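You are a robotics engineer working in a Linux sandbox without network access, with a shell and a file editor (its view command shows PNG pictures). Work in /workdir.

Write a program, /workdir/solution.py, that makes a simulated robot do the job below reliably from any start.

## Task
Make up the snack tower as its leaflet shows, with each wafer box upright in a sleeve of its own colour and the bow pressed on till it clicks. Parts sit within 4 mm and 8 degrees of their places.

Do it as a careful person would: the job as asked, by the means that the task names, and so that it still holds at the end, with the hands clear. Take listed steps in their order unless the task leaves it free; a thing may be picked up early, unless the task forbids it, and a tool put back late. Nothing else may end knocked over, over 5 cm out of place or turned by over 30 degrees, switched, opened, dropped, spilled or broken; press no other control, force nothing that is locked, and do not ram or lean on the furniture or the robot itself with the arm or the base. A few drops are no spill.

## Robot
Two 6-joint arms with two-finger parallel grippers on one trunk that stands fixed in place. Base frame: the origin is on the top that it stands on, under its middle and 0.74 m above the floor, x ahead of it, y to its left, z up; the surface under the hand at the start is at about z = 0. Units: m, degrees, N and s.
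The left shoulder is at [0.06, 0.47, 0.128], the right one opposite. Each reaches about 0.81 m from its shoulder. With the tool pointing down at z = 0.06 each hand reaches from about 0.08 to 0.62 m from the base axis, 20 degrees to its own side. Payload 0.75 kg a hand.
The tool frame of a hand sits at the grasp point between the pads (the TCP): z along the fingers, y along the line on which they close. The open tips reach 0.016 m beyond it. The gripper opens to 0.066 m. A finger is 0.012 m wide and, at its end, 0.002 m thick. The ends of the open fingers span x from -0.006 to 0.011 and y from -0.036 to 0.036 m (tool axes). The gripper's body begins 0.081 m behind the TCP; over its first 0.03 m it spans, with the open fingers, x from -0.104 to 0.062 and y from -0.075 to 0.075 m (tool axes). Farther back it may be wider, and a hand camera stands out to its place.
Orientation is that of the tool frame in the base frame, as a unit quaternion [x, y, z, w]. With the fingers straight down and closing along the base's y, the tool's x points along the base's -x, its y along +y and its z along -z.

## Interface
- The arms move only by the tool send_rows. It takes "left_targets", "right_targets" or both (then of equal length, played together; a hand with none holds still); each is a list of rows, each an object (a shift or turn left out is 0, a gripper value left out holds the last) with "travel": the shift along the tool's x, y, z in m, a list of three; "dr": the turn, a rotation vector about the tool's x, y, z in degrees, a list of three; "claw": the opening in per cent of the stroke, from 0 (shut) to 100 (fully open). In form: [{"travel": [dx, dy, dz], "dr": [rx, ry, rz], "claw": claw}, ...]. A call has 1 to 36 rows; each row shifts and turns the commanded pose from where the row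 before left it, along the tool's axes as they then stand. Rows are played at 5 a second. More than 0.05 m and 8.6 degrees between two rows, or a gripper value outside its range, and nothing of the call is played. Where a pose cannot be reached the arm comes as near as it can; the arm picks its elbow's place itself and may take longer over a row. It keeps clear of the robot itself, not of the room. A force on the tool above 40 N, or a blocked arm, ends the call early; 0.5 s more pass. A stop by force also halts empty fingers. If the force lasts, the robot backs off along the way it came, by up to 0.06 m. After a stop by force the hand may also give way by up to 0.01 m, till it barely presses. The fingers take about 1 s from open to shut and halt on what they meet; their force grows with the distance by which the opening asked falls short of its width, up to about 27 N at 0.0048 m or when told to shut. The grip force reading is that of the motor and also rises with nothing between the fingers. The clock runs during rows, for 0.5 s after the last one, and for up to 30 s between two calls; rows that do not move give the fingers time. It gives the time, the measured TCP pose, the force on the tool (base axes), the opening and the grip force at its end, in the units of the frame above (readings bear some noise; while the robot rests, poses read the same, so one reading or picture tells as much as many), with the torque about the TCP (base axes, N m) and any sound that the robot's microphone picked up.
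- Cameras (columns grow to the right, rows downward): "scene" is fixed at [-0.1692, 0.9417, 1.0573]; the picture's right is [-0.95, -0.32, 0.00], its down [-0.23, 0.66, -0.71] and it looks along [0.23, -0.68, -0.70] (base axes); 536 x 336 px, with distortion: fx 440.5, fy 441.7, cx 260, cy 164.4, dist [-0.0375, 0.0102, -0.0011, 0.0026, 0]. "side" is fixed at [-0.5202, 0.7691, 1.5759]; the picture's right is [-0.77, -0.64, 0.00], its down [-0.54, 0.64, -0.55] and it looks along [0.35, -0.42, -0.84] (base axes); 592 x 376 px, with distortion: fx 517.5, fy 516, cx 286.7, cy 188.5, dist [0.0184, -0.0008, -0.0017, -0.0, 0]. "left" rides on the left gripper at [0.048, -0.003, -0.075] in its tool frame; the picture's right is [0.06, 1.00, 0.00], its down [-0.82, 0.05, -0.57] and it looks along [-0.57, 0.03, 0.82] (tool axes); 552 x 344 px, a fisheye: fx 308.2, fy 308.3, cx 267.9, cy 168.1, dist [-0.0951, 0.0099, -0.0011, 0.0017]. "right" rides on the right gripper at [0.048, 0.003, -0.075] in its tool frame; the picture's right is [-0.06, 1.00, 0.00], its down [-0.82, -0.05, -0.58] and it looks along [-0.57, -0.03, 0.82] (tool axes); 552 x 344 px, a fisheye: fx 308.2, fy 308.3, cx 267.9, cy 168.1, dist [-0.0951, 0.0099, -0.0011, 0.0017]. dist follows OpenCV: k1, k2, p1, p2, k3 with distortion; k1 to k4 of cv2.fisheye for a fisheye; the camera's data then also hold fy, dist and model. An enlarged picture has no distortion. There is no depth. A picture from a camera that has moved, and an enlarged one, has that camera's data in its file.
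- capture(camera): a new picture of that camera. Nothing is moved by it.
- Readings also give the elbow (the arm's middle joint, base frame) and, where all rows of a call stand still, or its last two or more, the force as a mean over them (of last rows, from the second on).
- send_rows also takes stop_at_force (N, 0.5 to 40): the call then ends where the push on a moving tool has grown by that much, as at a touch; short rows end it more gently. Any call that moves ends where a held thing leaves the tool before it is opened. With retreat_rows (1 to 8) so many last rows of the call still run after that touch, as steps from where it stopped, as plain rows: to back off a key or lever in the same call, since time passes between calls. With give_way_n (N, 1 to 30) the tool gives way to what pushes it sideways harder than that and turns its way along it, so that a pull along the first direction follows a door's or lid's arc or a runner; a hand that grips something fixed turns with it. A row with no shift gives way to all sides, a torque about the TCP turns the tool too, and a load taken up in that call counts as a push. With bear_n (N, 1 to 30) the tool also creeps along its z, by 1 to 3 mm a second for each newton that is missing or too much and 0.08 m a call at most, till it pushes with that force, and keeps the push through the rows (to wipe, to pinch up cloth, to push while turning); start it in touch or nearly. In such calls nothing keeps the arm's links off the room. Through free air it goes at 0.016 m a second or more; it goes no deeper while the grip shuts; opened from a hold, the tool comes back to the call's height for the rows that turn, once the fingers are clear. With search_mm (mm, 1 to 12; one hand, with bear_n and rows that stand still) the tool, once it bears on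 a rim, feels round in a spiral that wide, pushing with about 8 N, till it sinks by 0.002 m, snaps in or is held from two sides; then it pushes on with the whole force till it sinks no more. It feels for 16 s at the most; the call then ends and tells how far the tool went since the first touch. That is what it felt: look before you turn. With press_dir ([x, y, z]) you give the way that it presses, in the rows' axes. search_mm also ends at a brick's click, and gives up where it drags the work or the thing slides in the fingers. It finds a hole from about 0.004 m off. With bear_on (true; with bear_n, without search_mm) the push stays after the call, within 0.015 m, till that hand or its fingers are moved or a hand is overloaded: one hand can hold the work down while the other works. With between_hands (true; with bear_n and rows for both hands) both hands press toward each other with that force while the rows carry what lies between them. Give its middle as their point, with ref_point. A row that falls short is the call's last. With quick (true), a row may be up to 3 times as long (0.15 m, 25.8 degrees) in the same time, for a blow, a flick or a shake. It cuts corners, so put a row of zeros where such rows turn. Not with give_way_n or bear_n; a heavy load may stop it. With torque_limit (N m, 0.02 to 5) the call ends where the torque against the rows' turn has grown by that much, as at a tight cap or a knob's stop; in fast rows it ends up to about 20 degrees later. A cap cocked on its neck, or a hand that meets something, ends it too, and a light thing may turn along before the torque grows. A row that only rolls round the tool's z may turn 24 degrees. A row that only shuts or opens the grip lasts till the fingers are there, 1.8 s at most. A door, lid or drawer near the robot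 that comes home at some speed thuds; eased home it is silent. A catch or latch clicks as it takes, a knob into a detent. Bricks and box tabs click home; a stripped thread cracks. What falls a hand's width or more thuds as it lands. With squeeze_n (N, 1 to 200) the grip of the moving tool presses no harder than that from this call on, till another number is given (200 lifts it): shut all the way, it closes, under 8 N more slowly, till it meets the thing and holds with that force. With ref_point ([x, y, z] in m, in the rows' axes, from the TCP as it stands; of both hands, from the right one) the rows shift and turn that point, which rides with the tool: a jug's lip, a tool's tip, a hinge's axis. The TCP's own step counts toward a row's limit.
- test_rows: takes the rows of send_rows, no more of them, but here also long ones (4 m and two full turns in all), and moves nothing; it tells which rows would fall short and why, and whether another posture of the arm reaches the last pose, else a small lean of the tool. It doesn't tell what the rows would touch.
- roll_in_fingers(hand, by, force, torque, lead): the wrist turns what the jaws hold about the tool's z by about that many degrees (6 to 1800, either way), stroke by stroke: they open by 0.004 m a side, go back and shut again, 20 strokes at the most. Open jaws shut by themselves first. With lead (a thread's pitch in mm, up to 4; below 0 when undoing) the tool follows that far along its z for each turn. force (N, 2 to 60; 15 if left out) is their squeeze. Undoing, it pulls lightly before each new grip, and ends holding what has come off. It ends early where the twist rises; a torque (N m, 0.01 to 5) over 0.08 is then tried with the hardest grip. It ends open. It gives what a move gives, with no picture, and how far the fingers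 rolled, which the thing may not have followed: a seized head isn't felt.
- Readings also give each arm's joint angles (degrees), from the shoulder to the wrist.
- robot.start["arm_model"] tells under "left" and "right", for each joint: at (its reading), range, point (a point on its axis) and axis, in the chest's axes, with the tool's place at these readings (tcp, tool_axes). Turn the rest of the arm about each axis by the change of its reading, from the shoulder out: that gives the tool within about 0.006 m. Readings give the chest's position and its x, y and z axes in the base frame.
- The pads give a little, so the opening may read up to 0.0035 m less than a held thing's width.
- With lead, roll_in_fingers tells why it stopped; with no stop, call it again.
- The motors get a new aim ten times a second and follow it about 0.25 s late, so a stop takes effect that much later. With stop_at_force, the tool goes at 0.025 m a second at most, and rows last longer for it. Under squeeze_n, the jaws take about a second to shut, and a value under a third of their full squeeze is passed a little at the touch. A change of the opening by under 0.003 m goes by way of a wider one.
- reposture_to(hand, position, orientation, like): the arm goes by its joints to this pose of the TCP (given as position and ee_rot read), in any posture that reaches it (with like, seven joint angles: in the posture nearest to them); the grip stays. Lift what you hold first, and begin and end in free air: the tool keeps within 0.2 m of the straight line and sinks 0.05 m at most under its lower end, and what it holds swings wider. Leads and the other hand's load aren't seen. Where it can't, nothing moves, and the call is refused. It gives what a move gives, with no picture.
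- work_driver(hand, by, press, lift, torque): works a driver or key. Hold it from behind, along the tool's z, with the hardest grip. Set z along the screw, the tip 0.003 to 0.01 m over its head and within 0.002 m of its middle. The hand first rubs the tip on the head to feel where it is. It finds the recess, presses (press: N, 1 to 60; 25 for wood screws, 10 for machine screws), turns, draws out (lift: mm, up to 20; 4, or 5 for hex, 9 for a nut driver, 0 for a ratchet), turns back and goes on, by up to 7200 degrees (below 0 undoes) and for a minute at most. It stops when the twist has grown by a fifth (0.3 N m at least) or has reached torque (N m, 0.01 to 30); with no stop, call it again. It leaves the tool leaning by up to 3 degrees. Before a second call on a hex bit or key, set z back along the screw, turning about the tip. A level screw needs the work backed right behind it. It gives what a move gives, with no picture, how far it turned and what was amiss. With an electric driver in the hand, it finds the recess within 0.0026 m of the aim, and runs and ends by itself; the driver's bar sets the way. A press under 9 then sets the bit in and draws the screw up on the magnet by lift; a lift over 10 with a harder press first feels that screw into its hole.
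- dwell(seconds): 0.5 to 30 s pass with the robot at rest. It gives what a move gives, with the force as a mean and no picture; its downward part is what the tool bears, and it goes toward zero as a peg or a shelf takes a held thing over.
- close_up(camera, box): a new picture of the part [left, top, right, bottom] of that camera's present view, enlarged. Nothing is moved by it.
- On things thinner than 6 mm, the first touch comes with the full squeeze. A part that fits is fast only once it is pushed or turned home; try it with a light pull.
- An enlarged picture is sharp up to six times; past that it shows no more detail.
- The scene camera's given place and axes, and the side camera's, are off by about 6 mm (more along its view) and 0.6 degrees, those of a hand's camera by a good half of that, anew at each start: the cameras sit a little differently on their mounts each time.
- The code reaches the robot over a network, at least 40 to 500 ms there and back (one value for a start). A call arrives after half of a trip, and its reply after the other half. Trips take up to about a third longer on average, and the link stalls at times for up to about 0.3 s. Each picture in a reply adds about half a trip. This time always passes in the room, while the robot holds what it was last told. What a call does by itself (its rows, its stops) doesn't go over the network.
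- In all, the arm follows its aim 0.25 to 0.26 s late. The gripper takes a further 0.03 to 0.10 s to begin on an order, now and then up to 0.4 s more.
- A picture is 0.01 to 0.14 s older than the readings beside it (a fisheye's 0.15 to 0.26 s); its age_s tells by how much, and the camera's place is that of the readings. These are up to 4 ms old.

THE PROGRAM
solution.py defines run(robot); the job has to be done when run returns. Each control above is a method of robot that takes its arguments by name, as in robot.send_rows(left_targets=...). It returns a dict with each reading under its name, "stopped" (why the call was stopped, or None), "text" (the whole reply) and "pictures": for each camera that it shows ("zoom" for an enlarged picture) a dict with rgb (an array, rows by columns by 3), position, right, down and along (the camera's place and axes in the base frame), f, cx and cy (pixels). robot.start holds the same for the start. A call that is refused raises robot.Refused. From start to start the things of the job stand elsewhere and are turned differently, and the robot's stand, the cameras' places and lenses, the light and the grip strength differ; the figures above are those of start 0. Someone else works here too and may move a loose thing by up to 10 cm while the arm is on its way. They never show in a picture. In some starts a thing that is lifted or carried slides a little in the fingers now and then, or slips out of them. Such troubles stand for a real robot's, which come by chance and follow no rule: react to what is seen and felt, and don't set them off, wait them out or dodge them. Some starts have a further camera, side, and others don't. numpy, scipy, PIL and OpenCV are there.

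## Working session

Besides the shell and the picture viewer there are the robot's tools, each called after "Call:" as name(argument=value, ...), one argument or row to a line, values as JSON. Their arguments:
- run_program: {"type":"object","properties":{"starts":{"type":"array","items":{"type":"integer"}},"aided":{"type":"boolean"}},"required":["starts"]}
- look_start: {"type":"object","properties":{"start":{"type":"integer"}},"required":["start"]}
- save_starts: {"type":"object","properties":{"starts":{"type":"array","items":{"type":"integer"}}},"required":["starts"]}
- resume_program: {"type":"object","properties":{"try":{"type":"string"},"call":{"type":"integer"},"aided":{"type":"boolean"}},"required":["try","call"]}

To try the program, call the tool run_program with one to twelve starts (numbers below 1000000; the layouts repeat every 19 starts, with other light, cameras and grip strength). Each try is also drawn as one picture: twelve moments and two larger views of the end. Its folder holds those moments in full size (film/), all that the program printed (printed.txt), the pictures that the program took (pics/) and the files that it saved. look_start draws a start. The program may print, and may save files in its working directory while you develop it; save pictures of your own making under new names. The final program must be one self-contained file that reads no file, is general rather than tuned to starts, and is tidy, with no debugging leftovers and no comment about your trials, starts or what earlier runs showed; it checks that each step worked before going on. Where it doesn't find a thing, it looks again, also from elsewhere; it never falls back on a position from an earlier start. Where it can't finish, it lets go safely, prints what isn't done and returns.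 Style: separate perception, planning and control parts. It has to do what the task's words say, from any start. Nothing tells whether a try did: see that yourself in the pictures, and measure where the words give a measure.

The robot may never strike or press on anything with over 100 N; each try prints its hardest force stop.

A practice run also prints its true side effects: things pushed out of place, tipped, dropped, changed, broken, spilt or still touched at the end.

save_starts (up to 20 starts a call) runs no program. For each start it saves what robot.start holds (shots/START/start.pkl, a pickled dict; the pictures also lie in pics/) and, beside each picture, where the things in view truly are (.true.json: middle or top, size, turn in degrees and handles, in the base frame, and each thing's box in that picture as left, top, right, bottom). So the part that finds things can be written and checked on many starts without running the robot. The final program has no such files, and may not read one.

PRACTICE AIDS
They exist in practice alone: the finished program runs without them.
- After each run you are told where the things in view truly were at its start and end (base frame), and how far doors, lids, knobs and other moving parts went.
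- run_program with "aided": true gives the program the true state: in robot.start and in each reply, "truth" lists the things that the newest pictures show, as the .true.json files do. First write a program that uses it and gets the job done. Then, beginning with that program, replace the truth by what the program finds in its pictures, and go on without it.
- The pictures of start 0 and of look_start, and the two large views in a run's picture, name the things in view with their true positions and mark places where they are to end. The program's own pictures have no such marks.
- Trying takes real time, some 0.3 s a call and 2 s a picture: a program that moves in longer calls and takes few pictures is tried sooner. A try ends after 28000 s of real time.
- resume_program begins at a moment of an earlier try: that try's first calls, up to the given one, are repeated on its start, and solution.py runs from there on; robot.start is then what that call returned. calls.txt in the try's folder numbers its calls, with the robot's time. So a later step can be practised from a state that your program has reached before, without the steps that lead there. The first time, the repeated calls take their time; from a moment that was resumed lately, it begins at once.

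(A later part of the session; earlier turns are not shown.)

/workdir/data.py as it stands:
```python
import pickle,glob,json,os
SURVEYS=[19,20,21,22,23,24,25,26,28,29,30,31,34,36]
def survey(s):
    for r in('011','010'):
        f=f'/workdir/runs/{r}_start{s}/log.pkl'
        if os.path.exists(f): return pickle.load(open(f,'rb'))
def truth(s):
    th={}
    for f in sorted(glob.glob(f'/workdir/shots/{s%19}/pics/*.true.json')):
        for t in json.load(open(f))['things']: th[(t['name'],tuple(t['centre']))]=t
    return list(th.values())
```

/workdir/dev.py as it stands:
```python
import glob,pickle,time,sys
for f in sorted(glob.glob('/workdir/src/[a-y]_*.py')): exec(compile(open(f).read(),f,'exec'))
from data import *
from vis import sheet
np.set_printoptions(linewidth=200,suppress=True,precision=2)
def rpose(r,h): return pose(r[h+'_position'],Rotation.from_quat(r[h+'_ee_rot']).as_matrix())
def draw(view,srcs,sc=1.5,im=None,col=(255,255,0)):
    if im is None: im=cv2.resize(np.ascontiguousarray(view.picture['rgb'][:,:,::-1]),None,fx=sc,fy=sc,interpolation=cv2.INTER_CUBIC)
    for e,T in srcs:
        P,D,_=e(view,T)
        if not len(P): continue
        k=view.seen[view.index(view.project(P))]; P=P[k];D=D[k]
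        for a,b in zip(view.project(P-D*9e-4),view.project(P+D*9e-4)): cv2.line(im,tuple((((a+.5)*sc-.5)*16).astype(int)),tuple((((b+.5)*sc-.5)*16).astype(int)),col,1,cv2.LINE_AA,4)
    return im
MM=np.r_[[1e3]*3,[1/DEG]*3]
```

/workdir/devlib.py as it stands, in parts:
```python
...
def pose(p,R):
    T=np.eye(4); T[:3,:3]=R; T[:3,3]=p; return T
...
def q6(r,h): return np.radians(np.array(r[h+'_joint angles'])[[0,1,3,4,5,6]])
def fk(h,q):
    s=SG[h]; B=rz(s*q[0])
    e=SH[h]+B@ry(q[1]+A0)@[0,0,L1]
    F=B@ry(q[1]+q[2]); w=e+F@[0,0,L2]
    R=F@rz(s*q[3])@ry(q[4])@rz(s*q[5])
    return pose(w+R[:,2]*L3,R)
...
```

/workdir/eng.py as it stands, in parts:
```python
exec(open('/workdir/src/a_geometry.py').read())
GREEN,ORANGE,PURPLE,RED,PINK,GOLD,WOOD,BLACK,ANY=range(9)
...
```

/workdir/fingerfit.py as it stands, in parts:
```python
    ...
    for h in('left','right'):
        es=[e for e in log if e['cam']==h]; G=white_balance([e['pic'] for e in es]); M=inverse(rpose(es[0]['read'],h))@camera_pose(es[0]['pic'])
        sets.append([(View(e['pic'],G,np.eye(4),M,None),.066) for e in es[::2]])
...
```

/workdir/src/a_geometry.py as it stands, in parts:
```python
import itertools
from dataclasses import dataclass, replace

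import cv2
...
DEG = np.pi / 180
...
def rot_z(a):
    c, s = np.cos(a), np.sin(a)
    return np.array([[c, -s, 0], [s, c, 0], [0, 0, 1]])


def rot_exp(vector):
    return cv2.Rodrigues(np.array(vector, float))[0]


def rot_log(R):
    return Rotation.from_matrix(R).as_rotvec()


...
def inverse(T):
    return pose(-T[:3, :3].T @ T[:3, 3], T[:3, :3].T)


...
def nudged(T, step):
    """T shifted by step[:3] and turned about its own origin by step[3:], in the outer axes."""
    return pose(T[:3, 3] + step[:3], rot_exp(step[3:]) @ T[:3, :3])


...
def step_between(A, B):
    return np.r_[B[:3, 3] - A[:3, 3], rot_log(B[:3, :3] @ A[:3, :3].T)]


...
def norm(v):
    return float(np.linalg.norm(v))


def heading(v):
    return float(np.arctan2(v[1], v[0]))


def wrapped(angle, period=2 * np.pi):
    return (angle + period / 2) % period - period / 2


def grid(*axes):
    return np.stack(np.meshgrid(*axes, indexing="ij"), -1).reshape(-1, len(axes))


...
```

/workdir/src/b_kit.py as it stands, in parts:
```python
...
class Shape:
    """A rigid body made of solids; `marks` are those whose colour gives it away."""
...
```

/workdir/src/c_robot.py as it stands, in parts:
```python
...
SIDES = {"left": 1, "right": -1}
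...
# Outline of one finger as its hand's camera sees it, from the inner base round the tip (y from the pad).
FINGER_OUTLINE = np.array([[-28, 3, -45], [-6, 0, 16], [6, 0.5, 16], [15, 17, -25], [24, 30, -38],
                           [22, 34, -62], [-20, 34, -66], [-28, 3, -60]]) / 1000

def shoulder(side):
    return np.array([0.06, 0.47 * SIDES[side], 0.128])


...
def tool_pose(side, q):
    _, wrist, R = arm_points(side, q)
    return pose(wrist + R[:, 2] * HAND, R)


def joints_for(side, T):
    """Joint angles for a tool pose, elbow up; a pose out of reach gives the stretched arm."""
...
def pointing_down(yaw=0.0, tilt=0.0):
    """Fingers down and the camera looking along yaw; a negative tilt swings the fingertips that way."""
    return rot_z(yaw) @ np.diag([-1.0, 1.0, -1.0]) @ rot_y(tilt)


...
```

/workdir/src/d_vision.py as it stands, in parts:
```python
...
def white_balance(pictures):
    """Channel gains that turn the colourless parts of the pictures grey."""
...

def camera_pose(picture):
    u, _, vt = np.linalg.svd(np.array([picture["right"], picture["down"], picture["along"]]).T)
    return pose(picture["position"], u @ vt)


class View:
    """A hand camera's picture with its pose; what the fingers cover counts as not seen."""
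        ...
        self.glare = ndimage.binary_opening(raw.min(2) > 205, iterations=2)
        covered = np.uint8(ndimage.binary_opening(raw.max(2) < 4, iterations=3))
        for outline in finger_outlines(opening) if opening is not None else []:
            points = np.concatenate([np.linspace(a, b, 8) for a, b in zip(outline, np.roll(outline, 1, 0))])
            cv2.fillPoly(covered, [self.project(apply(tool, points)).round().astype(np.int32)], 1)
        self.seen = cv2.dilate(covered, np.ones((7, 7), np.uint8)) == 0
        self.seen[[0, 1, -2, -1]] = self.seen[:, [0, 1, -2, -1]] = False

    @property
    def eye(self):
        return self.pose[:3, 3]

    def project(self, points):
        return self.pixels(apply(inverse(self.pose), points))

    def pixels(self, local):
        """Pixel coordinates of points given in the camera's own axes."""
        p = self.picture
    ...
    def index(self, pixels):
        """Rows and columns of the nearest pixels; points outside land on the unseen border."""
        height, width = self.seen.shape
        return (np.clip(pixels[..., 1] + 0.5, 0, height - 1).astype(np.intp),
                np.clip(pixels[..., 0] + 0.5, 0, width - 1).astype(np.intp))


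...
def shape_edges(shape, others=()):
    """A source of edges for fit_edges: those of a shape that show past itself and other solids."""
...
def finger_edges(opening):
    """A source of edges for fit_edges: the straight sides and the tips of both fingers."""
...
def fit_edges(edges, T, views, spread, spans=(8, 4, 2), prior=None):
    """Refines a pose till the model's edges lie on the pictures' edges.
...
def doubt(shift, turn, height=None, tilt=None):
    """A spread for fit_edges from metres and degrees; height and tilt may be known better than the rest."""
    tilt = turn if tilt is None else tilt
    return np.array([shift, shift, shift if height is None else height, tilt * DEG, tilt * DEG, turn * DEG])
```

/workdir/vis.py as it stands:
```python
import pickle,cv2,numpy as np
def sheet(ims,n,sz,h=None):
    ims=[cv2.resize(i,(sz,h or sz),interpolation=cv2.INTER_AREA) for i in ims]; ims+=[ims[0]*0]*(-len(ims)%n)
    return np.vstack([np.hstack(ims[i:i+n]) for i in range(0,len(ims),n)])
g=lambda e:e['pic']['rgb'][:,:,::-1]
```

```bash
cd /workdir; export OMP_NUM_THREADS=1 OPENBLAS_NUM_THREADS=1; python3 - <<'EOF'
from dev import *
log,mv=survey(19); print(log[0]['read'], {k:v for k,v in log[0]['pic'].items() if k!='rgb'})
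for s in (0,3,7,12):
    d=pickle.load(open(f'shots/{s}/start.pkl','rb'))
    for h in('left','right'):
        M=inverse(rpose(d,h))@camera_pose(d['pictures'][h]); print(s,h,(M[:3,3]*1e3).round(2),np.degrees(rot_log(M[:3,:3])),d['pictures'][h]['f'])
EOF
```

```text
{'stopped': None, 'taken': ''} {'position': array([0.2 , 0.21, 0.35]), 'right': array([0.95, 0.32, 0.  ]), 'down': array([ 0.28, -0.83,  0.49]), 'along': array([ 0.16, -0.46, -0.87]), 'f': 308.2, 'cx': 267.9, 'cy': 168.1, 'fy': 308.3, 'dist': array([-0.1 ,  0.01, -0.  ,  0.  ]), 'model': 'fisheye', 'age_s': 0.178}
0 left [ 48.84  -4.   -73.92] [-28.  -26.3  83.7] 308.2
0 right [ 48.59   2.4  -73.72] [-26.94 -28.48  90.19] 308.2
3 left [ 49.15  -1.56 -74.13] [-28.08 -26.32  83.65] 308.2
3 right [ 47.73   3.4  -73.86] [-26.93 -28.45  90.23] 308.2
7 left [ 46.94  -1.4  -73.83] [-28.05 -26.54  83.63] 308.2
7 right [ 47.73   2.75 -73.86] [-26.88 -28.53  90.2 ] 308.2
12 left [ 47.4   -1.95 -74.42] [-28.12 -26.32  83.67] 308.2
12 right [ 47.83   2.79 -74.23] [-26.96 -28.44  90.24] 308.2
```

```bash
cd /workdir; export OMP_NUM_THREADS=1 OPENBLAS_NUM_THREADS=1; python3 - <<'EOF'
from dev import *
import devlib
for s in(19,22):
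  log,mv=survey(s)
  for h in('left','right'):
    qs=[m[3] for m in mv if m[0]==h][-8:-1]
    for e,q in list(zip([e for e in log if e['cam']==h],qs))[:4]:
        M=inverse(devlib.fk(h,q))@camera_pose(e['pic']); print(s,h,(M[:3,3]*1e3).round(2),np.degrees(rot_log(M[:3,:3])))
Ms={h:[] for h in SIDES}
for s in range(19):
    d=pickle.load(open(f'shots/{s}/start.pkl','rb'))
    for h in SIDES: M=inverse(rpose(d,h))@camera_pose(d['pictures'][h]); Ms[h].append(np.r_[M[:3,3]*1e3,np.degrees(rot_log(M[:3,:3]))])
for h in SIDES: print(np.mean(Ms[h],0),np.std(Ms[h],0))
EOF
```

```text
19 left [ 46.36  -3.46 -74.26] [-28.14 -26.54  83.59]
19 left [ 46.9   -1.73 -73.9 ] [-28.24 -26.43  83.6 ]
19 left [ 47.85  -4.44 -74.12] [-28.06 -26.51  83.6 ]
19 left [ 46.55  -2.98 -74.66] [-28.22 -26.37  83.7 ]
19 right [ 47.85   3.35 -73.78] [-26.74 -28.47  90.12]
19 right [ 47.76   3.17 -73.86] [-26.87 -28.4   90.16]
19 right [ 48.46   2.67 -73.79] [-26.84 -28.47  90.26]
19 right [ 47.35   3.37 -73.99] [-26.79 -28.44  90.18]
22 left [ 47.43  -4.57 -74.34] [-28.24 -26.49  83.67]
22 left [ 46.33  -3.13 -74.25] [-28.13 -26.35  83.67]
22 left [ 49.26  -3.98 -74.  ] [-28.11 -26.53  83.62]
22 left [ 46.71  -3.88 -74.64] [-28.09 -26.4   83.63]
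22 right [ 47.64   3.47 -73.71] [-26.86 -28.5   90.12]
22 right [ 47.54   2.88 -73.65] [-26.86 -28.59  90.26]
22 right [ 48.66   3.05 -73.59] [-26.83 -28.63  90.14]
22 right [ 47.15   3.1  -74.15] [-26.79 -28.4   90.26]
[ 47.95  -2.67 -73.94 -28.09 -26.41  83.65] [1.28 1.07 0.32 0.07 0.07 0.06]
[ 47.96   2.88 -73.85 -26.85 -28.51  90.21] [0.42 0.39 0.18 0.07 0.07 0.05]
```

```bash
cd /workdir; export OMP_NUM_THREADS=1 OPENBLAS_NUM_THREADS=1; python3 - <<'EOF'
from dev import *
import devlib
np.set_printoptions(precision=4)
L=pickle.load(open('runs/005_start8/log.pkl','rb'))
for h in SIDES:
  es=[e for e in L if e['cam']==h and e['tag']=='tower']
  print(es[0]['pic']['position'],es[0]['read'][h+'_position'],es[0]['read'][h+'_joint angles'])
  for e in es[:8]:
    T=rpose(e['read'],h); F=devlib.fk(h,devlib.q6(e['read'],h)); C=camera_pose(e['pic'])
    M0=pose([.048,-.003*SIDES[h],-.074],(inverse(T)@C)[:3,:3]); Tc=C@inverse(M0)
    print(h,'read-fk',((T-F)[:3,3]*1e3).round(1),'cam-fk',((Tc-F)[:3,3]*1e3).round(1),'cam-read',((Tc-T)[:3,3]*1e3).round(1),'tool',(T[:3,:3].T@(Tc-T)[:3,3]*1e3).round(1),np.degrees(devlib.q6(e['read'],h)).round())
EOF
```

```text
[0.2231 0.2428 0.378 ] [0.2636, 0.1929, 0.3163] [41.3, -11.7, 0.0, 89.8, 21.8, 88.1, 16.3]
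left read-fk [-0.   0.6  0.7] cam-fk [-1.7  0.8  0.7] cam-read [-1.7  0.2 -0. ] tool [ 1.6 -0.6  0.1] [ 41. -12.  90.  22.  88.  16.]
left read-fk [-0.3  0.   0.1] cam-fk [-1.8  0.5 -0. ] cam-read [-1.5  0.4 -0.2] tool [1.5 0.4 0.3] [ 54.  27.  41.  14. 110.  56.]
left read-fk [-0.7  0.3 -0.3] cam-fk [-2.3  1.1 -0.4] cam-read [-1.6  0.8 -0.1] tool [ 1.7 -0.4 -0.2] [63.  6. 80. -0. 84. 24.]
left read-fk [-0.3  0.3 -0.2] cam-fk [-2.1  0.9 -0.4] cam-read [-1.8  0.6 -0.2] tool [ 0.7 -1.7 -0.6] [ 69. -16. 107. -15.  67. -13.]
left read-fk [-0.1  0.5  0.6] cam-fk [-1.8  0.7  1.1] cam-read [-1.7  0.2  0.5] tool [-0.6 -1.3 -1. ] [ 69.  19.  41. -19. 113. -61.]
left read-fk [-0.6  0.2  0.1] cam-fk [-1.9  0.9  0.1] cam-read [-1.3  0.7  0. ] tool [ 1.1 -0.9 -0.1] [ 34.   1.  79.  21.  96. -31.]
left read-fk [-0.   0.3  0.8] cam-fk [-2.   0.3  0.2] cam-read [-2.  -0.  -0.6] tool [-2.   0.7  0.1] [  67.   44.   22.  -15.  109. -136.]
left read-fk [0.3 0.3 0.4] cam-fk [-1.5  1.3  0.4] cam-read [-1.7  1.  -0. ] tool [ 0.8  1.7 -0.6] [ 65.   1.  86.   3.  70. 101.]
[0.2074 0.0131 0.3567] [0.2404, -0.0082, 0.2772] [72.1, 12.4, 0.0, 67.8, -8.7, 77.0, 144.5]
right read-fk [-0.  -0.9  0.2] cam-fk [-0.4 -0.4  0.3] cam-read [-0.4  0.5  0.2] tool [ 0.6 -0.2 -0.1] [ 72.  12.  68.  -9.  77. 144.]
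right read-fk [-0.7 -0.1 -0.3] cam-fk [-0.9  0.3 -0.4] cam-read [-0.2  0.4 -0.1] tool [-0.4  0.   0.2] [ 52.  10.  72.   4.  84. -61.]
right read-fk [-0.2 -0.4 -0.2] cam-fk [-0.5 -0.3 -0.4] cam-read [-0.3  0.1 -0.2] tool [ 0.1 -0.2  0.2] [ 56.  23.  50.  13.  90. 128.]
right read-fk [ 0.4 -0.3  0. ] cam-fk [ 0.4 -0.  -0.2] cam-read [-0.   0.2 -0.2] tool [-0.   0.2  0.2] [ 69.  33.  38.  -5. 106.  48.]
right read-fk [-0.2 -0.5  0.4] cam-fk [-0.2  0.  -0. ] cam-read [-0.   0.5 -0.4] tool [-0.4  0.3  0.4] [ 60.  22.  48.   3. 107.   6.]
right read-fk [-0.4 -0.5 -0. ] cam-fk [-0.8  0.1 -0.6] cam-read [-0.4  0.5 -0.5] tool [-0.4  0.6  0.3] [ 75.  22.  62. -20.  93.  -7.]
right read-fk [-0.5 -0.7  0. ] cam-fk [-0.5 -0.7 -0.3] cam-read [-0.1  0.  -0.3] tool [0.2 0.  0.3] [ 28. -10. 103.  32.  77. -46.]
right read-fk [-0.3 -0.6  1. ] cam-fk [-0.7 -0.2  0.8] cam-read [-0.4  0.5 -0.2] tool [-0.6 -0.2  0.2] [  60.   14.   55.   -8.   93. -102.]
```

```bash
cd /workdir; export OMP_NUM_THREADS=1 OPENBLAS_NUM_THREADS=1
cat >> dev.py <<'EOF'
import devlib
NOM={h:pose([.048,-.003*SIDES[h],-.074],rot_exp(np.radians(r))) for h,r in (('left',[-28.09,-26.41,83.65]),('right',[-26.85,-28.51,90.21]))}
def survey_shots(s):
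    log,mv=survey(s); out={}
    for h in SIDES:
        qs=[m[3] for m in mv if m[0]==h][-8:-1]
        out[h]=[(e['pic'],joints_for(h,devlib.fk(h,q))) for e,q in zip([e for e in log if e['cam']==h],qs)]
    return out
EOF
sed -i "s/M=inverse(rpose(es\[0\]\['read'\],h))@camera_pose(es\[0\]\['pic'\])/M=NOM[h]/" fingerfit.py; time python3 fingerfit.py
```

```text
[[-20.82, 5.05, -45.0], [-1.37, 0.52, 16.0], [9.86, 0.25, 16.0], [17.91, 18.73, -25.0]] 0.4 0.23 [ 6.13 -0.03 -8.16 -0.05  0.18  0.07] [2.12 1.45 3.61 1.37 0.29 0.8 ]
[[-22.68, 6.17, -45.0], [-0.59, 0.08, 16.0], [9.68, 0.2, 16.0], [17.37, 19.92, -25.0]] 0.76 0.68 [-0.06 -0.36 -0.34  0.06 -0.17  0.01] [2.63 1.89 3.38 0.22 0.23 0.31]
[[-22.69, 6.16, -45.0], [-0.64, 0.09, 16.0], [9.72, 0.16, 16.0], [17.36, 19.95, -25.0]] 0.8 0.68 [ 0.   -0.35  0.11  0.05 -0.    0.02] [2.64 1.9  3.43 0.23 0.23 0.33]
[[-22.68, 6.18, -45.0], [-0.62, 0.09, 16.0], [9.72, 0.16, 16.0], [17.35, 19.93, -25.0]] 0.8 0.7 [ 0.01 -0.35  0.04  0.05 -0.02  0.02] [2.64 1.9  3.43 0.22 0.24 0.33]
[[-22.67, 6.17, -45.0], [-0.63, 0.09, 16.0], [9.73, 0.15, 16.0], [17.34, 19.98, -25.0]] 0.8 0.69 [-0.   -0.35  0.09  0.05 -0.01  0.02] [2.64 1.9  3.44 0.22 0.23 0.32]
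[[-22.66, 6.17, -45.0], [-0.62, 0.08, 16.0], [9.73, 0.15, 16.0], [17.36, 19.92, -25.0]] 0.8 0.69 [-0.01 -0.35  0.09  0.05 -0.01  0.02] [2.64 1.9  3.44 0.23 0.23 0.32]
[[-22.64, 6.16, -45.0], [-0.63, 0.1, 16.0], [9.72, 0.15, 16.0], [17.34, 19.95, -25.0]] 0.8 0.68 [-0.   -0.35  0.08  0.05 -0.01  0.02] [2.64 1.9  3.43 0.23 0.23 0.32]
[[-22.65, 6.16, -45.0], [-0.63, 0.09, 16.0], [9.73, 0.15, 16.0], [17.35, 19.94, -25.0]] 0.8 0.69 [-0.01 -0.35  0.1   0.05 -0.01  0.02] [2.64 1.9  3.44 0.23 0.23 0.32]
real	0m30.399s
user	0m27.524s
sys	0m3.171s
```

View /workdir/v/m.png

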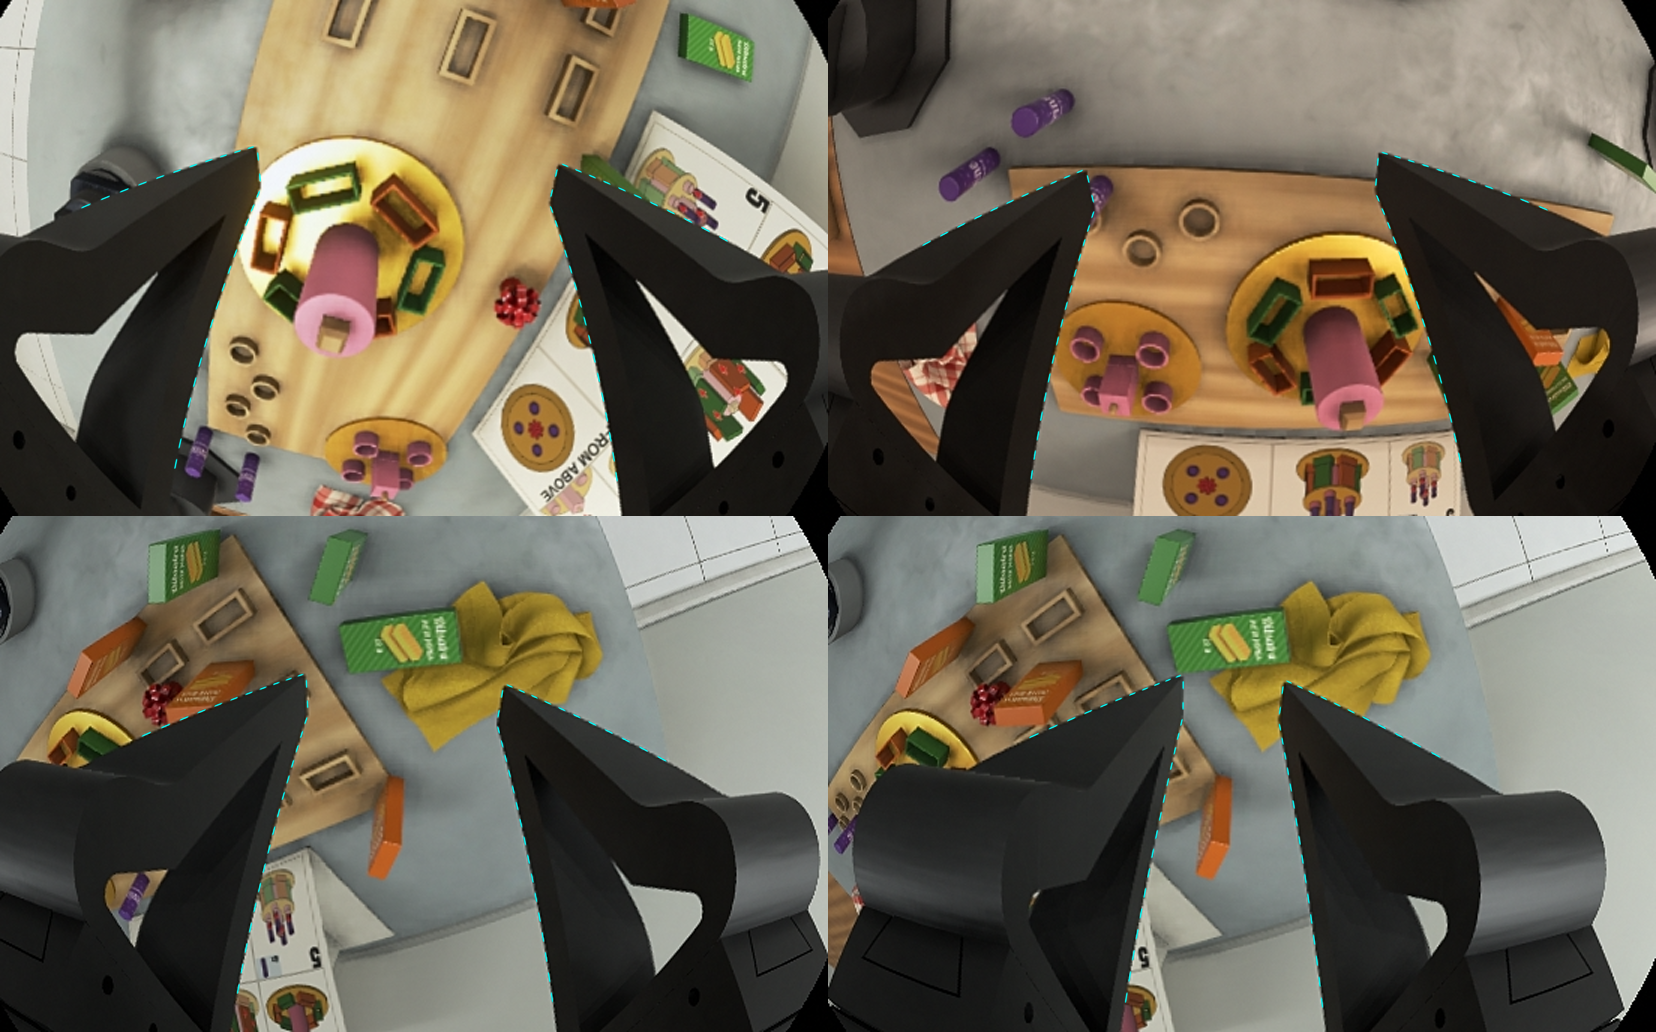

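```bash
cd /workdir; export OMP_NUM_THREADS=1 OPENBLAS_NUM_THREADS=1
python3 - <<'EOF'
s=open('src/c_robot.py').read()
a=s.index("FINGER_OUTLINE = "); b=s.index("def shoulder")
s=s[:a]+'''FINGER_OUTLINE = np.array([[-22.65, 6.15, -45], [-0.6, 0.1, 16], [9.7, 0.15, 16], [17.35, 19.95, -25],
                           [25, 30, -42], [22, 34, -62], [-20, 34, -66], [-24, 6, -62]]) / 1000


'''+s[b:]
open('src/c_robot.py','w').write(s)
s=open('src/d_vision.py').read()
s=s.replace('''    @property
    def eye(self):''','''    @cached_property
    def evidence(self):
        """For each pixel and colour: 1 where it shows, -1 where the ground shows, near 0 where that is hidden."""
        shares = self.shares.copy()
        for colour in (GREEN, ORANGE, PURPLE, RED):
            closed = cv2.morphologyEx(shares[..., colour], cv2.MORPH_CLOSE, np.ones((5, 5), np.uint8))
            shares[..., colour] = np.maximum(closed, small_holes(closed > 0.5))
        screen = np.maximum(shares[..., [GREEN, ORANGE, PURPLE, RED, PINK, BLACK]].max(2) * 0.6, self.glare * 0.8)
        evidence = shares - (1 - shares) * (1 - screen[..., None])
        return cv2.GaussianBlur(evidence, (0, 0), 1.2) * self.seen[..., None]

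    @property
    def eye(self):''')
s=s.replace('''def camera_pose(''','''def small_holes(mask):
    """The holes in a mask that are smaller than the blob around them, as print on a coloured face is."""
    filled = ndimage.binary_fill_holes(mask)
    labels, count = ndimage.label(filled)
    solid = ndimage.mean(mask, labels, np.arange(count + 1)) > 0.5
    return filled & solid[labels]


def camera_pose(''')
s+='''

def coverage(shape, poses, views):
    """For each pose: the evidence for the shape's colours over its outline, and the area that is in view."""
    gain, area = np.zeros(len(poses)), np.zeros(len(poses))
    points, normals = np.float32(shape.points), np.float32(shape.normals)
    for view in views:
        M = np.float32(inverse(view.pose) @ poses)
        local = points @ M[:, :3, :3].transpose(0, 2, 1) + M[:, None, :3, 3]
        eye = -np.einsum("nij,ni->nj", M[:, :3, :3], M[:, :3, 3])
        facing = np.maximum(eye @ normals.T - (points * normals).sum(1), 0) / np.linalg.norm(eye, axis=1)[:, None]
        pixel = view.index(view.pixels(local))
        gain += (facing * view.evidence[(*pixel, shape.colours)]).sum(1)
        area += (facing * view.seen[pixel]).sum(1)
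    return gain, area


def nudged_many(T, steps):
    poses = np.tile(T, (len(steps), 1, 1))
    poses[:, :3, 3] += steps[:, :3]
    poses[:, :3, :3] = Rotation.from_rotvec(steps[:, 3:]).as_matrix() @ T[:3, :3]
    return poses


def climb(shape, T, views, spread, rounds=6, count=60):
    """Improves a pose by random search on its coverage; gives the pose and that coverage."""
    random = np.random.default_rng(0)
    for scale in np.geomspace(1, 0.2, rounds):
        steps = random.normal(size=(count, 6)) * spread * scale
        steps[0] = 0
        order = np.argsort(-coverage(shape, nudged_many(T, steps), views)[0])
        poses = nudged_many(T, np.array([steps[order[0]], steps[order[:count // 10]].mean(0)]))
        gains = coverage(shape, poses, views)[0]
        T = poses[gains.argmax()]
    return T, gains.max()


def level_poses(xs, ys, z, yaws):
    steps = grid(xs, ys, [z], [0], [0], yaws)
    return nudged_many(np.eye(4), steps)


def best_of(shape, poses, views):
    gains = np.concatenate([coverage(shape, part, views)[0] for part in np.array_split(poses, len(poses) // 400 + 1)])
    return poses[gains.argmax()]
'''
open('src/d_vision.py','w').write(s)
s=open('src/a_geometry.py').read()
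s=s.replace("from dataclasses import dataclass, replace","from dataclasses import dataclass, replace\nfrom functools import cached_property")
open('src/a_geometry.py','w').write(s)
EOF
cat > src/e_calibration.py <<'EOF'


# ======================================================================
# Perception: where the hands and their cameras truly are
# ======================================================================

OFFSET_DOUBT = np.radians([1.0, 1.2, 1.2, 2.0, 2.0, 2.0])
VIEW_DOUBT = doubt(0.0012, 0.45)


class Trouble(Exception):
    """A step did not work; the message says what was seen or felt."""


@dataclass
class Shot:
    """A picture with the joint angles that were read and the opening of the fingers."""

    picture: dict
    joints: np.ndarray
    opening: float


class HandEye:
    """Turns an arm's readings and pictures into true poses and views."""

    def __init__(self, side, mount):
        self.side, self.mount = side, mount
        self.offsets, self.gains = np.zeros(6), np.ones(3)

    def view(self, shot):
        tool = tool_pose(self.side, shot.joints + self.offsets)
        return View(shot.picture, self.gains, tool, self.mount, shot.opening)

    def learn_mount(self, shots):
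        """Finds the camera's place on the hand from where the open fingers show."""
        self.gains = white_balance([shot.picture for shot in shots])
        views = [View(shot.picture, self.gains, np.eye(4), self.mount, None) for shot in shots[::2]]
        fit = fit_edges(finger_edges(shots[0].opening), np.eye(4), views, doubt(0.004, 0.25), (40, 28, 18, 10, 5, 2))
        if fit.quality < 0.35:
            raise Trouble(f"the {self.side} camera does not show its fingers")
        self.mount = inverse(fit.pose) @ self.mount


def search_base(view):
    """The tower base's rough pose from one view, with nothing known about it."""
    post = Shape("post", [POST])
    T = best_of(post, level_poses(np.arange(0.08, 0.5, 0.01), np.arange(-0.2, 0.2, 0.01), BOARD_TOP, [0]), [view])
    near = np.array([-0.008, 0, 0.008])
    return best_of(BASE, level_poses(T[0, 3] + near, T[1, 3] + near, BOARD_TOP, np.arange(0, 120, 8) * DEG), [view])


def sight_base(view, guess, shift):
    """Fits the tower base in a view whose own pose may be off by some degrees."""
    rough, _ = climb(BASE, guess, [view], doubt(shift, 3, 0.002, 1), rounds=8)
    return fit_edges(shape_edges(BASE), rough, [view], doubt(0.02, 4), (10, 7, 5, 3, 2))


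def solve_offsets(hands, sightings, base):
    """Sets the joint offsets with which all sightings show the base at one place; gives that place."""
    def unpack(x):
        return dict(zip(hands, x[4:].reshape(-1, 6))), pose(x[:3], rot_z(x[3]))

    def errors(x):
        offsets, T = unpack(x)
        parts = [weight @ step_between(T, tool_pose(side, joints + offsets[side]) @ in_tool)
                 for side, joints, in_tool, weight in sightings]
        return np.concatenate([*parts, [(x[2] - BOARD_TOP) / 0.0005], *(o / OFFSET_DOUBT for o in offsets.values())])

    first = np.concatenate([base[:3, 3], [heading(base[:, 0])], *(hand.offsets for hand in hands.values())])
    offsets, base = unpack(least_squares(errors, first, loss="soft_l1", f_scale=2, x_scale=0.01).x)
    for side, hand in hands.items():
        hand.offsets = offsets[side]
    return base


def calibrate(hands, shots):
    """Learns both arms' errors from their shots of the tower base; gives the base's pose."""
    sightings, base = [], None
    for side, hand in hands.items():
        hand.learn_mount(shots[side])
        waiting = list(shots[side])
        for shot in shots[side] * 2:
            if not any(shot is other for other in waiting):
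                continue
            view, own = hand.view(shot), sum(entry[0] == side for entry in sightings)
            if own:
                fit = sight_base(view, base, 0.015 / own)
            else:
                guess = search_base(view)
                if base is not None:
                    turn = heading(base[:, 0]) + wrapped(heading(guess[:, 0]) - heading(base[:, 0]), 120 * DEG)
                    guess = pose(guess[:3, 3], rot_z(turn))
                fit = sight_base(view, guess, 0.004)
            LOG.append((side, round(fit.quality, 2), fit.samples, view, fit))
            if fit.quality > 0.25 and fit.samples > 100:
                covariance = 4 * np.linalg.inv(fit.information) + np.diag(VIEW_DOUBT ** 2)
                weight = np.linalg.inv(np.linalg.cholesky(covariance))
                sightings.append((side, shot.joints, inverse(view.tool) @ fit.pose, weight))
                base = solve_offsets(hands, sightings, fit.pose if base is None else base)
                waiting = [other for other in waiting if other is not shot]
        if len(shots[side]) - len(waiting) < 2:
            raise Trouble(f"the {side} camera does not find the tower base")
    return base
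LOG=[]
EOF
cat > t_cal.py <<'EOF'
from dev import *
import dev
out={}
for s in map(int,sys.argv[1:]) if len(sys.argv)>1 else SURVEYS:
    t0=time.time(); dev.LOG.clear()
    shots={h:[Shot(p,q,.066) for p,q in v] for h,v in survey_shots(s).items()}; hands={h:HandEye(h,NOM[h]) for h in SIDES}
    try: B=calibrate(hands,shots)
    except Trouble as e: print(s,e,[l[:3] for l in dev.LOG]); continue
    t=[t for t in truth(s) if t['name']=='tower base'][0]
    print(s,'err',((B[:2,3]-t['centre'][:2])*1e3).round(1),round(B[2,3]*1e3,1),round(wrapped(heading(B[:,0])/DEG-t['yaw'],120),1),[np.degrees(h.offsets).round(1).tolist() for h in hands.values()],'%.0fs'%(time.time()-t0))
    print('    ',' '.join('%s%.2f/%d'%(l[0][0],l[1],l[2]) for l in dev.LOG))
    out[s]=(hands,B)
    if len(sys.argv)==2: cv2.imwrite('v/m.png',sheet([draw(l[3],[(shape_edges(BASE),l[4].pose)]) for l in dev.LOG[:6]],2,828,516))
if len(sys.argv)==1: pickle.dump({s:({h:vars(v) for h,v in a.items()},B) for s,(a,B) in out.items()},open('cal.pkl','wb'))
EOF
python3 t_cal.py
```

```text
19 err [1.1 2.7] 9.0 0.4 [[0.2, -0.3, 1.0, 0.5, -0.8, 0.5], [0.2, -0.1, 0.4, 1.1, -1.7, -0.4]] 13s
     l0.62/498 l0.55/564 l0.67/420 l0.61/240 l0.60/162 l0.61/209 l0.52/266 r0.67/501 r0.58/578 r0.64/431 r0.60/166 r0.65/102 r0.62/241 r0.58/321
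20 err [ 1.3 -0.1] 9.0 -0.6 [[-1.1, 0.8, -0.3, 1.6, -1.8, 1.6], [-0.5, 0.6, -0.5, -0.1, 1.3, -1.7]] 12s
     l0.68/554 l0.68/558 l0.64/331 l0.64/66 l0.00/3 l0.51/30 l0.54/119 l0.63/68 l0.19/17 l0.56/28 r0.19/512 r0.56/560 r0.64/361 r0.55/100 r0.50/147 r0.65/81 r0.56/104 r0.57/530 r0.57/98 r0.64/84
21 err [6.7 3. ] 9.0 -0.4 [[-1.2, 0.9, -0.6, 4.3, -1.3, -1.7], [-0.4, 0.3, -0.2, 1.5, -1.5, 3.3]] 10s
     l0.57/551 l0.54/449 l0.52/381 l0.00/0 l0.44/48 l0.00/0 l0.24/9 l0.00/0 l0.44/48 l0.00/0 l0.24/9 r0.54/491 r0.56/473 r0.60/494 r0.00/0 r0.47/184 r0.00/1 r0.29/19 r0.00/0 r0.00/1 r0.29/19
22 err [-4.3 -1.6] 9.0 -0.1 [[-1.2, 0.6, 0.1, 2.8, -0.3, -2.5], [2.2, 1.0, -0.0, -5.8, -0.1, -1.4]] 9s
     l0.60/568 l0.57/574 l0.55/291 l0.42/153 l0.00/0 l0.43/106 l0.47/131 l0.00/0 r0.57/520 r0.56/562 r0.63/385 r0.62/108 r0.67/17 r0.47/104 r0.42/157 r0.22/29
23 err [ 2.1 -0.4] 9.0 0.8 [[-0.3, 0.5, 0.0, 1.8, -0.6, -2.6], [1.7, 0.5, 0.2, -3.8, -1.9, -1.0]] 10s
     l0.60/326 l0.51/628 l0.65/442 l0.52/291 l0.59/262 l0.48/221 l0.44/303 r0.54/387 r0.67/572 r0.64/442 r0.54/319 r0.71/243 r0.68/195 r0.55/304
24 err [6.6 0.3] 9.1 0.5 [[0.9, -0.1, 0.1, -1.9, -1.3, -0.7], [-0.2, 0.5, 0.3, -0.3, -2.8, -0.6]] 10s
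     l0.72/562 l0.66/575 l0.70/383 l0.71/86 l0.58/173 l0.64/188 l0.63/245 l0.69/88 r0.62/553 r0.27/492 r0.63/354 r0.56/115 r0.65/65 r0.14/103 r0.57/236 r0.66/62 r0.44/109
25 err [5.2 3.3] 9.0 -0.2 [[-1.3, 0.0, 0.9, 4.3, -2.5, -0.5], [-1.2, -0.2, -0.2, 4.5, -1.6, 0.8]] 12s
     l0.64/439 l0.61/569 l0.68/472 l0.59/309 l0.60/152 l0.56/151 l0.57/252 r0.47/541 r0.51/572 r0.47/420 r0.34/237 r0.50/247 r0.48/236 r0.46/341
26 err [-1.3  0.1] 9.0 0.4 [[0.8, 0.2, -0.2, -1.1, 1.9, 1.4], [0.9, 0.3, -0.2, -1.6, -0.4, -0.5]] 12s
     l0.63/573 l0.52/498 l0.57/285 l0.07/55 l0.54/19 l0.18/34 l0.53/104 l0.06/58 l0.51/18 l0.26/19 r0.58/540 r0.57/561 r0.57/428 r0.62/54 r0.63/62 r0.67/96 r0.50/141 r0.65/53 r0.63/61 r0.69/97
28 err [-1.5  2.5] 9.0 0.1 [[-0.6, 0.1, 0.3, 3.4, 1.1, -0.9], [1.3, 0.0, 0.2, -3.1, -1.1, -5.0]] 10s
     l0.66/422 l0.55/554 l0.62/453 l0.54/315 l0.55/261 l0.51/280 l0.41/326 r0.53/542 r0.54/580 r0.48/381 r0.37/161 r0.18/18 r0.25/66 r0.45/174 r0.18/18 r0.22/70
29 err [4.2 4.2] 9.0 0.6 [[0.0, 0.0, 0.3, 1.8, -0.1, 0.1], [0.8, 0.2, -0.3, -0.6, -2.7, 2.6]] 9s
     l0.64/517 l0.60/527 l0.64/479 l0.72/100 l0.53/106 l0.51/236 l0.57/275 l0.72/100 r0.61/548 r0.54/614 r0.56/311 r0.57/156 r0.62/49 r0.59/194 r0.52/345 r0.65/45
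30 err [-0.9  2. ] 9.1 0.4 [[-0.1, 0.3, 0.3, 1.9, 0.7, 0.7], [2.2, 0.7, -0.0, -4.3, -2.0, -0.6]] 8s
     l0.61/466 l0.55/607 l0.66/343 l0.56/229 l0.69/101 l0.56/111 l0.56/156 r0.57/438 r0.26/518 r0.57/463 r0.51/288 r0.60/178 r0.56/232 r0.52/309
31 err [-0.2  3.1] 9.0 0.9 [[0.7, -0.4, 0.8, 0.4, 1.1, -1.2], [-0.3, -0.4, 0.4, 3.4, -2.0, 2.2]] 9s
     l0.62/349 l0.52/618 l0.66/413 l0.56/242 l0.62/262 l0.55/233 l0.51/280 r0.59/497 r0.64/562 r0.58/430 r0.50/290 r0.64/298 r0.63/301 r0.61/364
34 err [-7.9  3.5] 8.9 0.2 [[-1.1, 0.5, -0.1, 4.2, 2.2, -0.0], [0.3, 0.4, -0.2, 0.3, 1.5, 0.6]] 11s
     l0.65/557 l0.59/567 l0.65/350 l0.71/113 l0.00/1 l0.60/63 l0.56/89 l0.00/1 l0.60/63 l0.56/89 r0.64/554 r0.59/549 r0.60/314 r0.63/44 r0.06/18 r0.68/99 r0.59/194 r0.61/41 r0.49/28 r0.68/100
36 err [-2.6  2. ] 9.0 -0.4 [[-1.6, 0.3, 0.1, 4.0, -0.6, -3.5], [-0.7, 0.4, -0.2, 1.7, 1.4, 0.8]] 13s
     l0.63/552 l0.56/565 l0.59/304 l0.55/206 l0.72/18 l0.62/21 l0.53/42 l0.72/18 l0.62/21 l0.53/42 r0.18/579 r0.55/577 r0.60/359 r0.51/68 r0.49/120 r0.62/182 r0.50/180 r0.58/562 r0.67/51
```

```bash
cd /workdir; export OMP_NUM_THREADS=1 OPENBLAS_NUM_THREADS=1; cat > t_cal2.py <<'EOF'
from dev import *
import dev
D=[]
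cal=pickle.load(open('cal.pkl','rb'))
def collect(s,shots,hands,B):
    t=[t for t in truth(s) if t['name']=='tower base'][0]; W=pose([*t['centre'][:2],.009],rot_z(t['yaw']*DEG))
    for h in SIDES:
        S=[]
        for sh in shots[h]:
            v=hands[h].view(sh); f=sight_base(v,pose(B[:3,3],rot_z(heading(W[:,0])+wrapped(heading(B[:,0])-heading(W[:,0]),120*DEG))),.004)
            if f.quality>.4 and f.samples>100: S.append((sh.joints,inverse(v.tool)@f.pose,f.information))
        D.append((s,h,W,S))
for s in SURVEYS:
    shots={h:[Shot(p,q,.066) for p,q in v] for h,v in survey_shots(s).items()}; hands={h:HandEye(h,NOM[h]) for h in SIDES}
    for h in SIDES: vars(hands[h]).update(cal[s][0][h])
    collect(s,shots,hands,cal[s][1])
for s in(0,8,14):
    L=pickle.load(open(f'runs/005_start{s}/log.pkl','rb'))
    shots={h:[Shot(e['pic'],joints_for(h,rpose(e['read'],h)),.066) for e in L if e['cam']==h and e['tag']!='tower'] for h in SIDES}; hands={h:HandEye(h,NOM[h]) for h in SIDES}
    B=calibrate(hands,shots); t=[t for t in truth(s) if t['name']=='tower base'][0]; print(s,((B[:2,3]-t['centre'][:2])*1e3).round(1),[len(v) for v in shots.values()])
    collect(s,shots,hands,B)
pickle.dump(D,open('sight.pkl','wb'))
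EOF
python3 t_cal2.py; cat > t_cal3.py <<'EOF'
from dev import *
D=pickle.load(open('sight.pkl','rb')); X=[];RR=[]
for s,h,W,S in D:
    def err(x):
        Wd=nudged(W,np.r_[x[6:8]*1e-3,0,0,0,x[8]*DEG]); return [step_between(Wd,tool_pose(h,q+x[:6]*DEG)@M) for q,M,I in S]
    Ws=[np.linalg.inv(np.linalg.cholesky(4*np.linalg.inv(I)+np.diag(VIEW_DOUBT**2))) for _,_,I in S]
    r=least_squares(lambda x:np.r_[np.concatenate([w@e for w,e in zip(Ws,err(x))]),x[:6]/5,x[6:]/.3],np.zeros(9)); E=np.array(err(r.x))*MM
    T=np.array([step_between(tool_pose(h,q),tool_pose(h,q+r.x[:6]*DEG)) for q in [joints_for(h,pose([x,y*SIDES[h],.1],pointing_down())) for x,y in((.3,.3),(.27,0.05),(.1,.2),(.45,.3))]])*MM
    print(s,h[0],len(S),r.x[:6].round(1),'rms',np.sqrt((E**2).mean(0)).round(1),'tcp',T[:,:3].round().astype(int).tolist()); X.append(r.x[:6]*[SIDES[h],1,1,SIDES[h],1,SIDES[h]])
X=np.array(X); print(X.mean(0),X.std(0)); print(np.corrcoef(X.T))
EOF
python3 t_cal3.py
```

```text
0 [4.9 1.5] [12, 12]
8 [ 2.6 -0.3] [12, 12]
14 [ 3.2 -1.7] [12, 12]
19 l 7 [-0.1 -0.1  0.8  0.4 -0.8  0.4] rms [2.9 4.7 5.5 0.7 0.8 0.5] tcp [[-1, 2, -3], [0, 1, -3], [1, 2, -3], [-1, 1, -3]]
19 r 7 [ 0.1 -0.6  1.2  1.1 -2.  -0.5] rms [4.  5.2 6.  0.5 0.8 0.8] tcp [[-2, 3, -2], [-3, 3, -1], [-4, 1, -2], [-1, 4, -1]]
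20 l 4 [-1.3  1.  -0.6  1.6 -1.5  1.4] rms [0.6 6.  5.1 0.4 0.8 0.7] tcp [[6, -6, -2], [-1, -9, -5], [0, -9, -2], [6, -7, -4]]
20 r 5 [-0.3  0.4 -0.3 -0.2  1.2 -1.8] rms [1.  4.8 5.4 0.8 0.8 1.4] tcp [[-1, -3, -1], [2, -4, -2], [2, -3, -1], [-1, -4, -2]]
21 l 3 [-2.   1.3 -1.3  4.2 -0.7 -2.1] rms [0.6 0.8 0.3 0.3 0.3 0.7] tcp [[10, -4, 0], [1, -9, -4], [4, -10, 0], [8, -5, -3]]
21 r 4 [-0.1 -0.5  0.8  1.6 -1.5  3.2] rms [1.7 2.1 3.1 0.5 0.6 0.5] tcp [[-2, 4, -1], [-3, 3, 0], [-4, 1, -1], [-1, 5, 0]]
22 l 5 [-1.1  0.8 -0.4  3.1 -0.  -2.7] rms [2.5 3.7 6.4 1.9 1.6 2.4] tcp [[4, 2, -2], [2, -1, -5], [5, -1, -2], [3, 1, -4]]
22 r 6 [ 1.9  1.5 -0.7 -5.8  0.1 -1.3] rms [2.3 3.7 6.3 1.2 0.7 0.8] tcp [[8, -4, -3], [5, 1, -8], [9, 3, -3], [5, -3, -7]]
23 l 7 [-0.5  0.4  0.2  1.8 -0.7 -2.5] rms [0.3 1.7 0.8 1.3 0.9 0.5] tcp [[2, 2, -3], [2, 0, -4], [3, 0, -3], [2, 1, -4]]
23 r 6 [ 2.   0.5  0.2 -3.8 -1.8 -0.9] rms [2.  2.4 2.7 0.4 0.4 0.4] tcp [[5, 2, -3], [-1, 6, -5], [3, 5, -3], [4, 4, -4]]
24 l 6 [ 0.3 -0.4  0.6 -1.9 -1.4 -0.7] rms [1.3 0.8 2.  0.5 0.8 0.4] tcp [[-1, -5, 0], [-3, -4, 1], [-4, -2, -1], [0, -5, 0]]
24 r 5 [ 0.8 -0.2  1.1 -0.3 -2.9 -0.1] rms [0.9 4.3 5.7 0.6 0.7 0.4] tcp [[1, 5, -4], [-3, 7, -4], [-2, 4, -4], [2, 7, -4]]
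25 l 7 [-2.1  0.1  0.8  4.3 -2.5 -0.6] rms [1.9 3.5 3.  1.1 0.5 0.6] tcp [[5, -1, -4], [0, -6, -4], [4, -4, -4], [4, -3, -4]]
25 r 6 [-0.8 -0.8  0.5  4.3 -1.6  0.9] rms [1.3 0.8 1.4 0.4 0.3 1.9] tcp [[-2, 9, 2], [-5, 7, 5], [-9, 5, 2], [0, 9, 4]]
26 l 4 [ 1.   0.4 -0.5 -1.   1.9  1.5] rms [1.2 4.9 5.  0.2 0.7 0.4] tcp [[-2, 4, 0], [2, 6, -1], [1, 4, 0], [-3, 5, -1]]
26 r 4 [ 0.8  0.4 -0.3 -1.6 -0.3 -0.4] rms [0.5 0.6 1.3 0.5 0.8 0.6] tcp [[3, 1, 0], [0, 3, -1], [2, 3, 0], [2, 2, -1]]
28 l 7 [-0.5  0.5 -0.2  3.4  1.3 -0.9] rms [1.5 1.8 1.3 0.5 0.3 0.2] tcp [[2, 8, -1], [5, 6, -2], [8, 4, -1], [0, 8, -2]]
28 r 4 [ 1.2 -0.1  0.3 -3.2 -1.  -5. ] rms [2.5 3.  5.1 1.7 2.  0.4] tcp [[4, -2, -1], [2, 1, 0], [5, 1, -1], [3, -1, 0]]
29 l 6 [-0.7  0.2  0.   1.8 -0.1  0.1] rms [1.7 2.5 2.7 0.9 1.  0.3] tcp [[1, 2, -1], [1, 0, -2], [2, 0, -1], [1, 1, -2]]
29 r 6 [ 1.  -0.5  0.7 -0.6 -2.9  2.6] rms [2.7 5.8 4.3 0.4 0.8 0.6] tcp [[4, 6, 0], [-2, 9, 1], [-2, 7, 0], [4, 7, 1]]
30 l 6 [ 0.   0.7 -0.3  1.8  0.8  0.7] rms [2.4 6.1 4.4 1.6 0.5 1.2] tcp [[2, 5, -2], [5, 4, -4], [5, 2, -2], [1, 6, -4]]
30 r 6 [ 2.2  0.1  0.7 -4.5 -2.2 -0.4] rms [2.5 2.7 3.6 0.3 0.2 0.3] tcp [[5, 1, -3], [-1, 6, -4], [4, 4, -3], [3, 4, -4]]
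31 l 7 [ 0.6 -0.   0.2  0.3  1.2 -1.3] rms [0.8 1.2 1.6 0.6 0.6 0.4] tcp [[-2, 6, -1], [3, 7, -1], [3, 6, -1], [-3, 7, -1]]
31 r 7 [-0.6 -0.9  1.1  3.4 -2.1  2.1] rms [1.9 1.4 1.2 0.3 0.2 0.4] tcp [[-3, 7, 0], [-5, 6, 2], [-7, 3, -1], [0, 7, 2]]
34 l 4 [-0.6  1.4 -1.3  4.3  2.4 -0.2] rms [2.1 3.8 6.4 0.6 0.5 0.7] tcp [[5, 10, -1], [8, 7, -5], [11, 3, 0], [2, 10, -4]]
34 r 4 [-0.6  0.5 -0.4  0.2  1.5  0.5] rms [0.7 3.1 3.2 0.2 0.6 0.5] tcp [[-1, -4, 0], [2, -5, -2], [2, -4, 0], [-2, -5, -1]]
36 l 4 [-1.5  0.8 -0.5  4.  -0.5 -3.8] rms [1.2 4.9 5.6 0.2 0.5 0.6] tcp [[6, 1, -1], [3, -3, -3], [6, -4, -1], [5, 0, -3]]
36 r 6 [-1.1  0.4 -0.2  1.7  1.4  0.6] rms [0.8 2.7 2.5 0.5 0.4 0.5] tcp [[-3, -3, -1], [1, -5, -2], [-1, -4, -1], [-3, -4, -2]]
0 l 12 [-0.1  0.3  0.   0.4 -0.3  0.7] rms [0.7 0.5 0.4 0.2 0.2 0.1] tcp [[1, 0, -2], [1, 0, -2], [1, -1, -1], [1, 0, -2]]
0 r 12 [ 0.1 -0.4  0.5  1.2 -1.2 -0.3] rms [1.  1.3 0.5 0.3 0.1 0.1] tcp [[-1, 4, 0], [-3, 4, 1], [-4, 2, 0], [0, 5, 0]]
8 l 12 [ 1.  -0.2  0.5 -2.6 -0.6 -1.3] rms [0.9 0.7 0.6 0.2 0.2 0.1] tcp [[-2, -2, -2], [-1, 0, -1], [-3, 0, -2], [-1, -1, -1]]
8 r 12 [-0.9 -0.2  0.5  1.6  0.3  1.6] rms [0.8 0.9 0.5 0.2 0.2 0.1] tcp [[-3, -2, -2], [0, -4, -1], [-1, -4, -2], [-3, -3, -1]]
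14 l 12 [ 0.2  0.1 -0.6 -1.  -0.1 -2.6] rms [1.  0.8 0.4 0.3 0.2 0.1] tcp [[2, -4, 2], [0, -3, 2], [-2, -4, 2], [2, -3, 2]]
14 r 12 [ 0.5  0.5 -0.4 -2.   0.8  0.3] rms [0.6 0.8 0.8 0.2 0.2 0.1] tcp [[1, -4, -1], [2, -3, -2], [4, -2, -1], [0, -3, -2]]
[-0.4   0.22  0.08  0.94 -0.47 -0.44] [0.96 0.59 0.64 2.5  1.4  1.71]
[[ 1.   -0.45  0.18 -0.86  0.4  -0.1 ]
 [-0.45  1.   -0.88  0.73  0.54  0.12]
 [ 0.18 -0.88  1.   -0.47 -0.68 -0.04]
 [-0.86  0.73 -0.47  1.    0.08  0.18]
 [ 0.4   0.54 -0.68  0.08  1.    0.1 ]
 [-0.1   0.12 -0.04  0.18  0.1   1.  ]]
```

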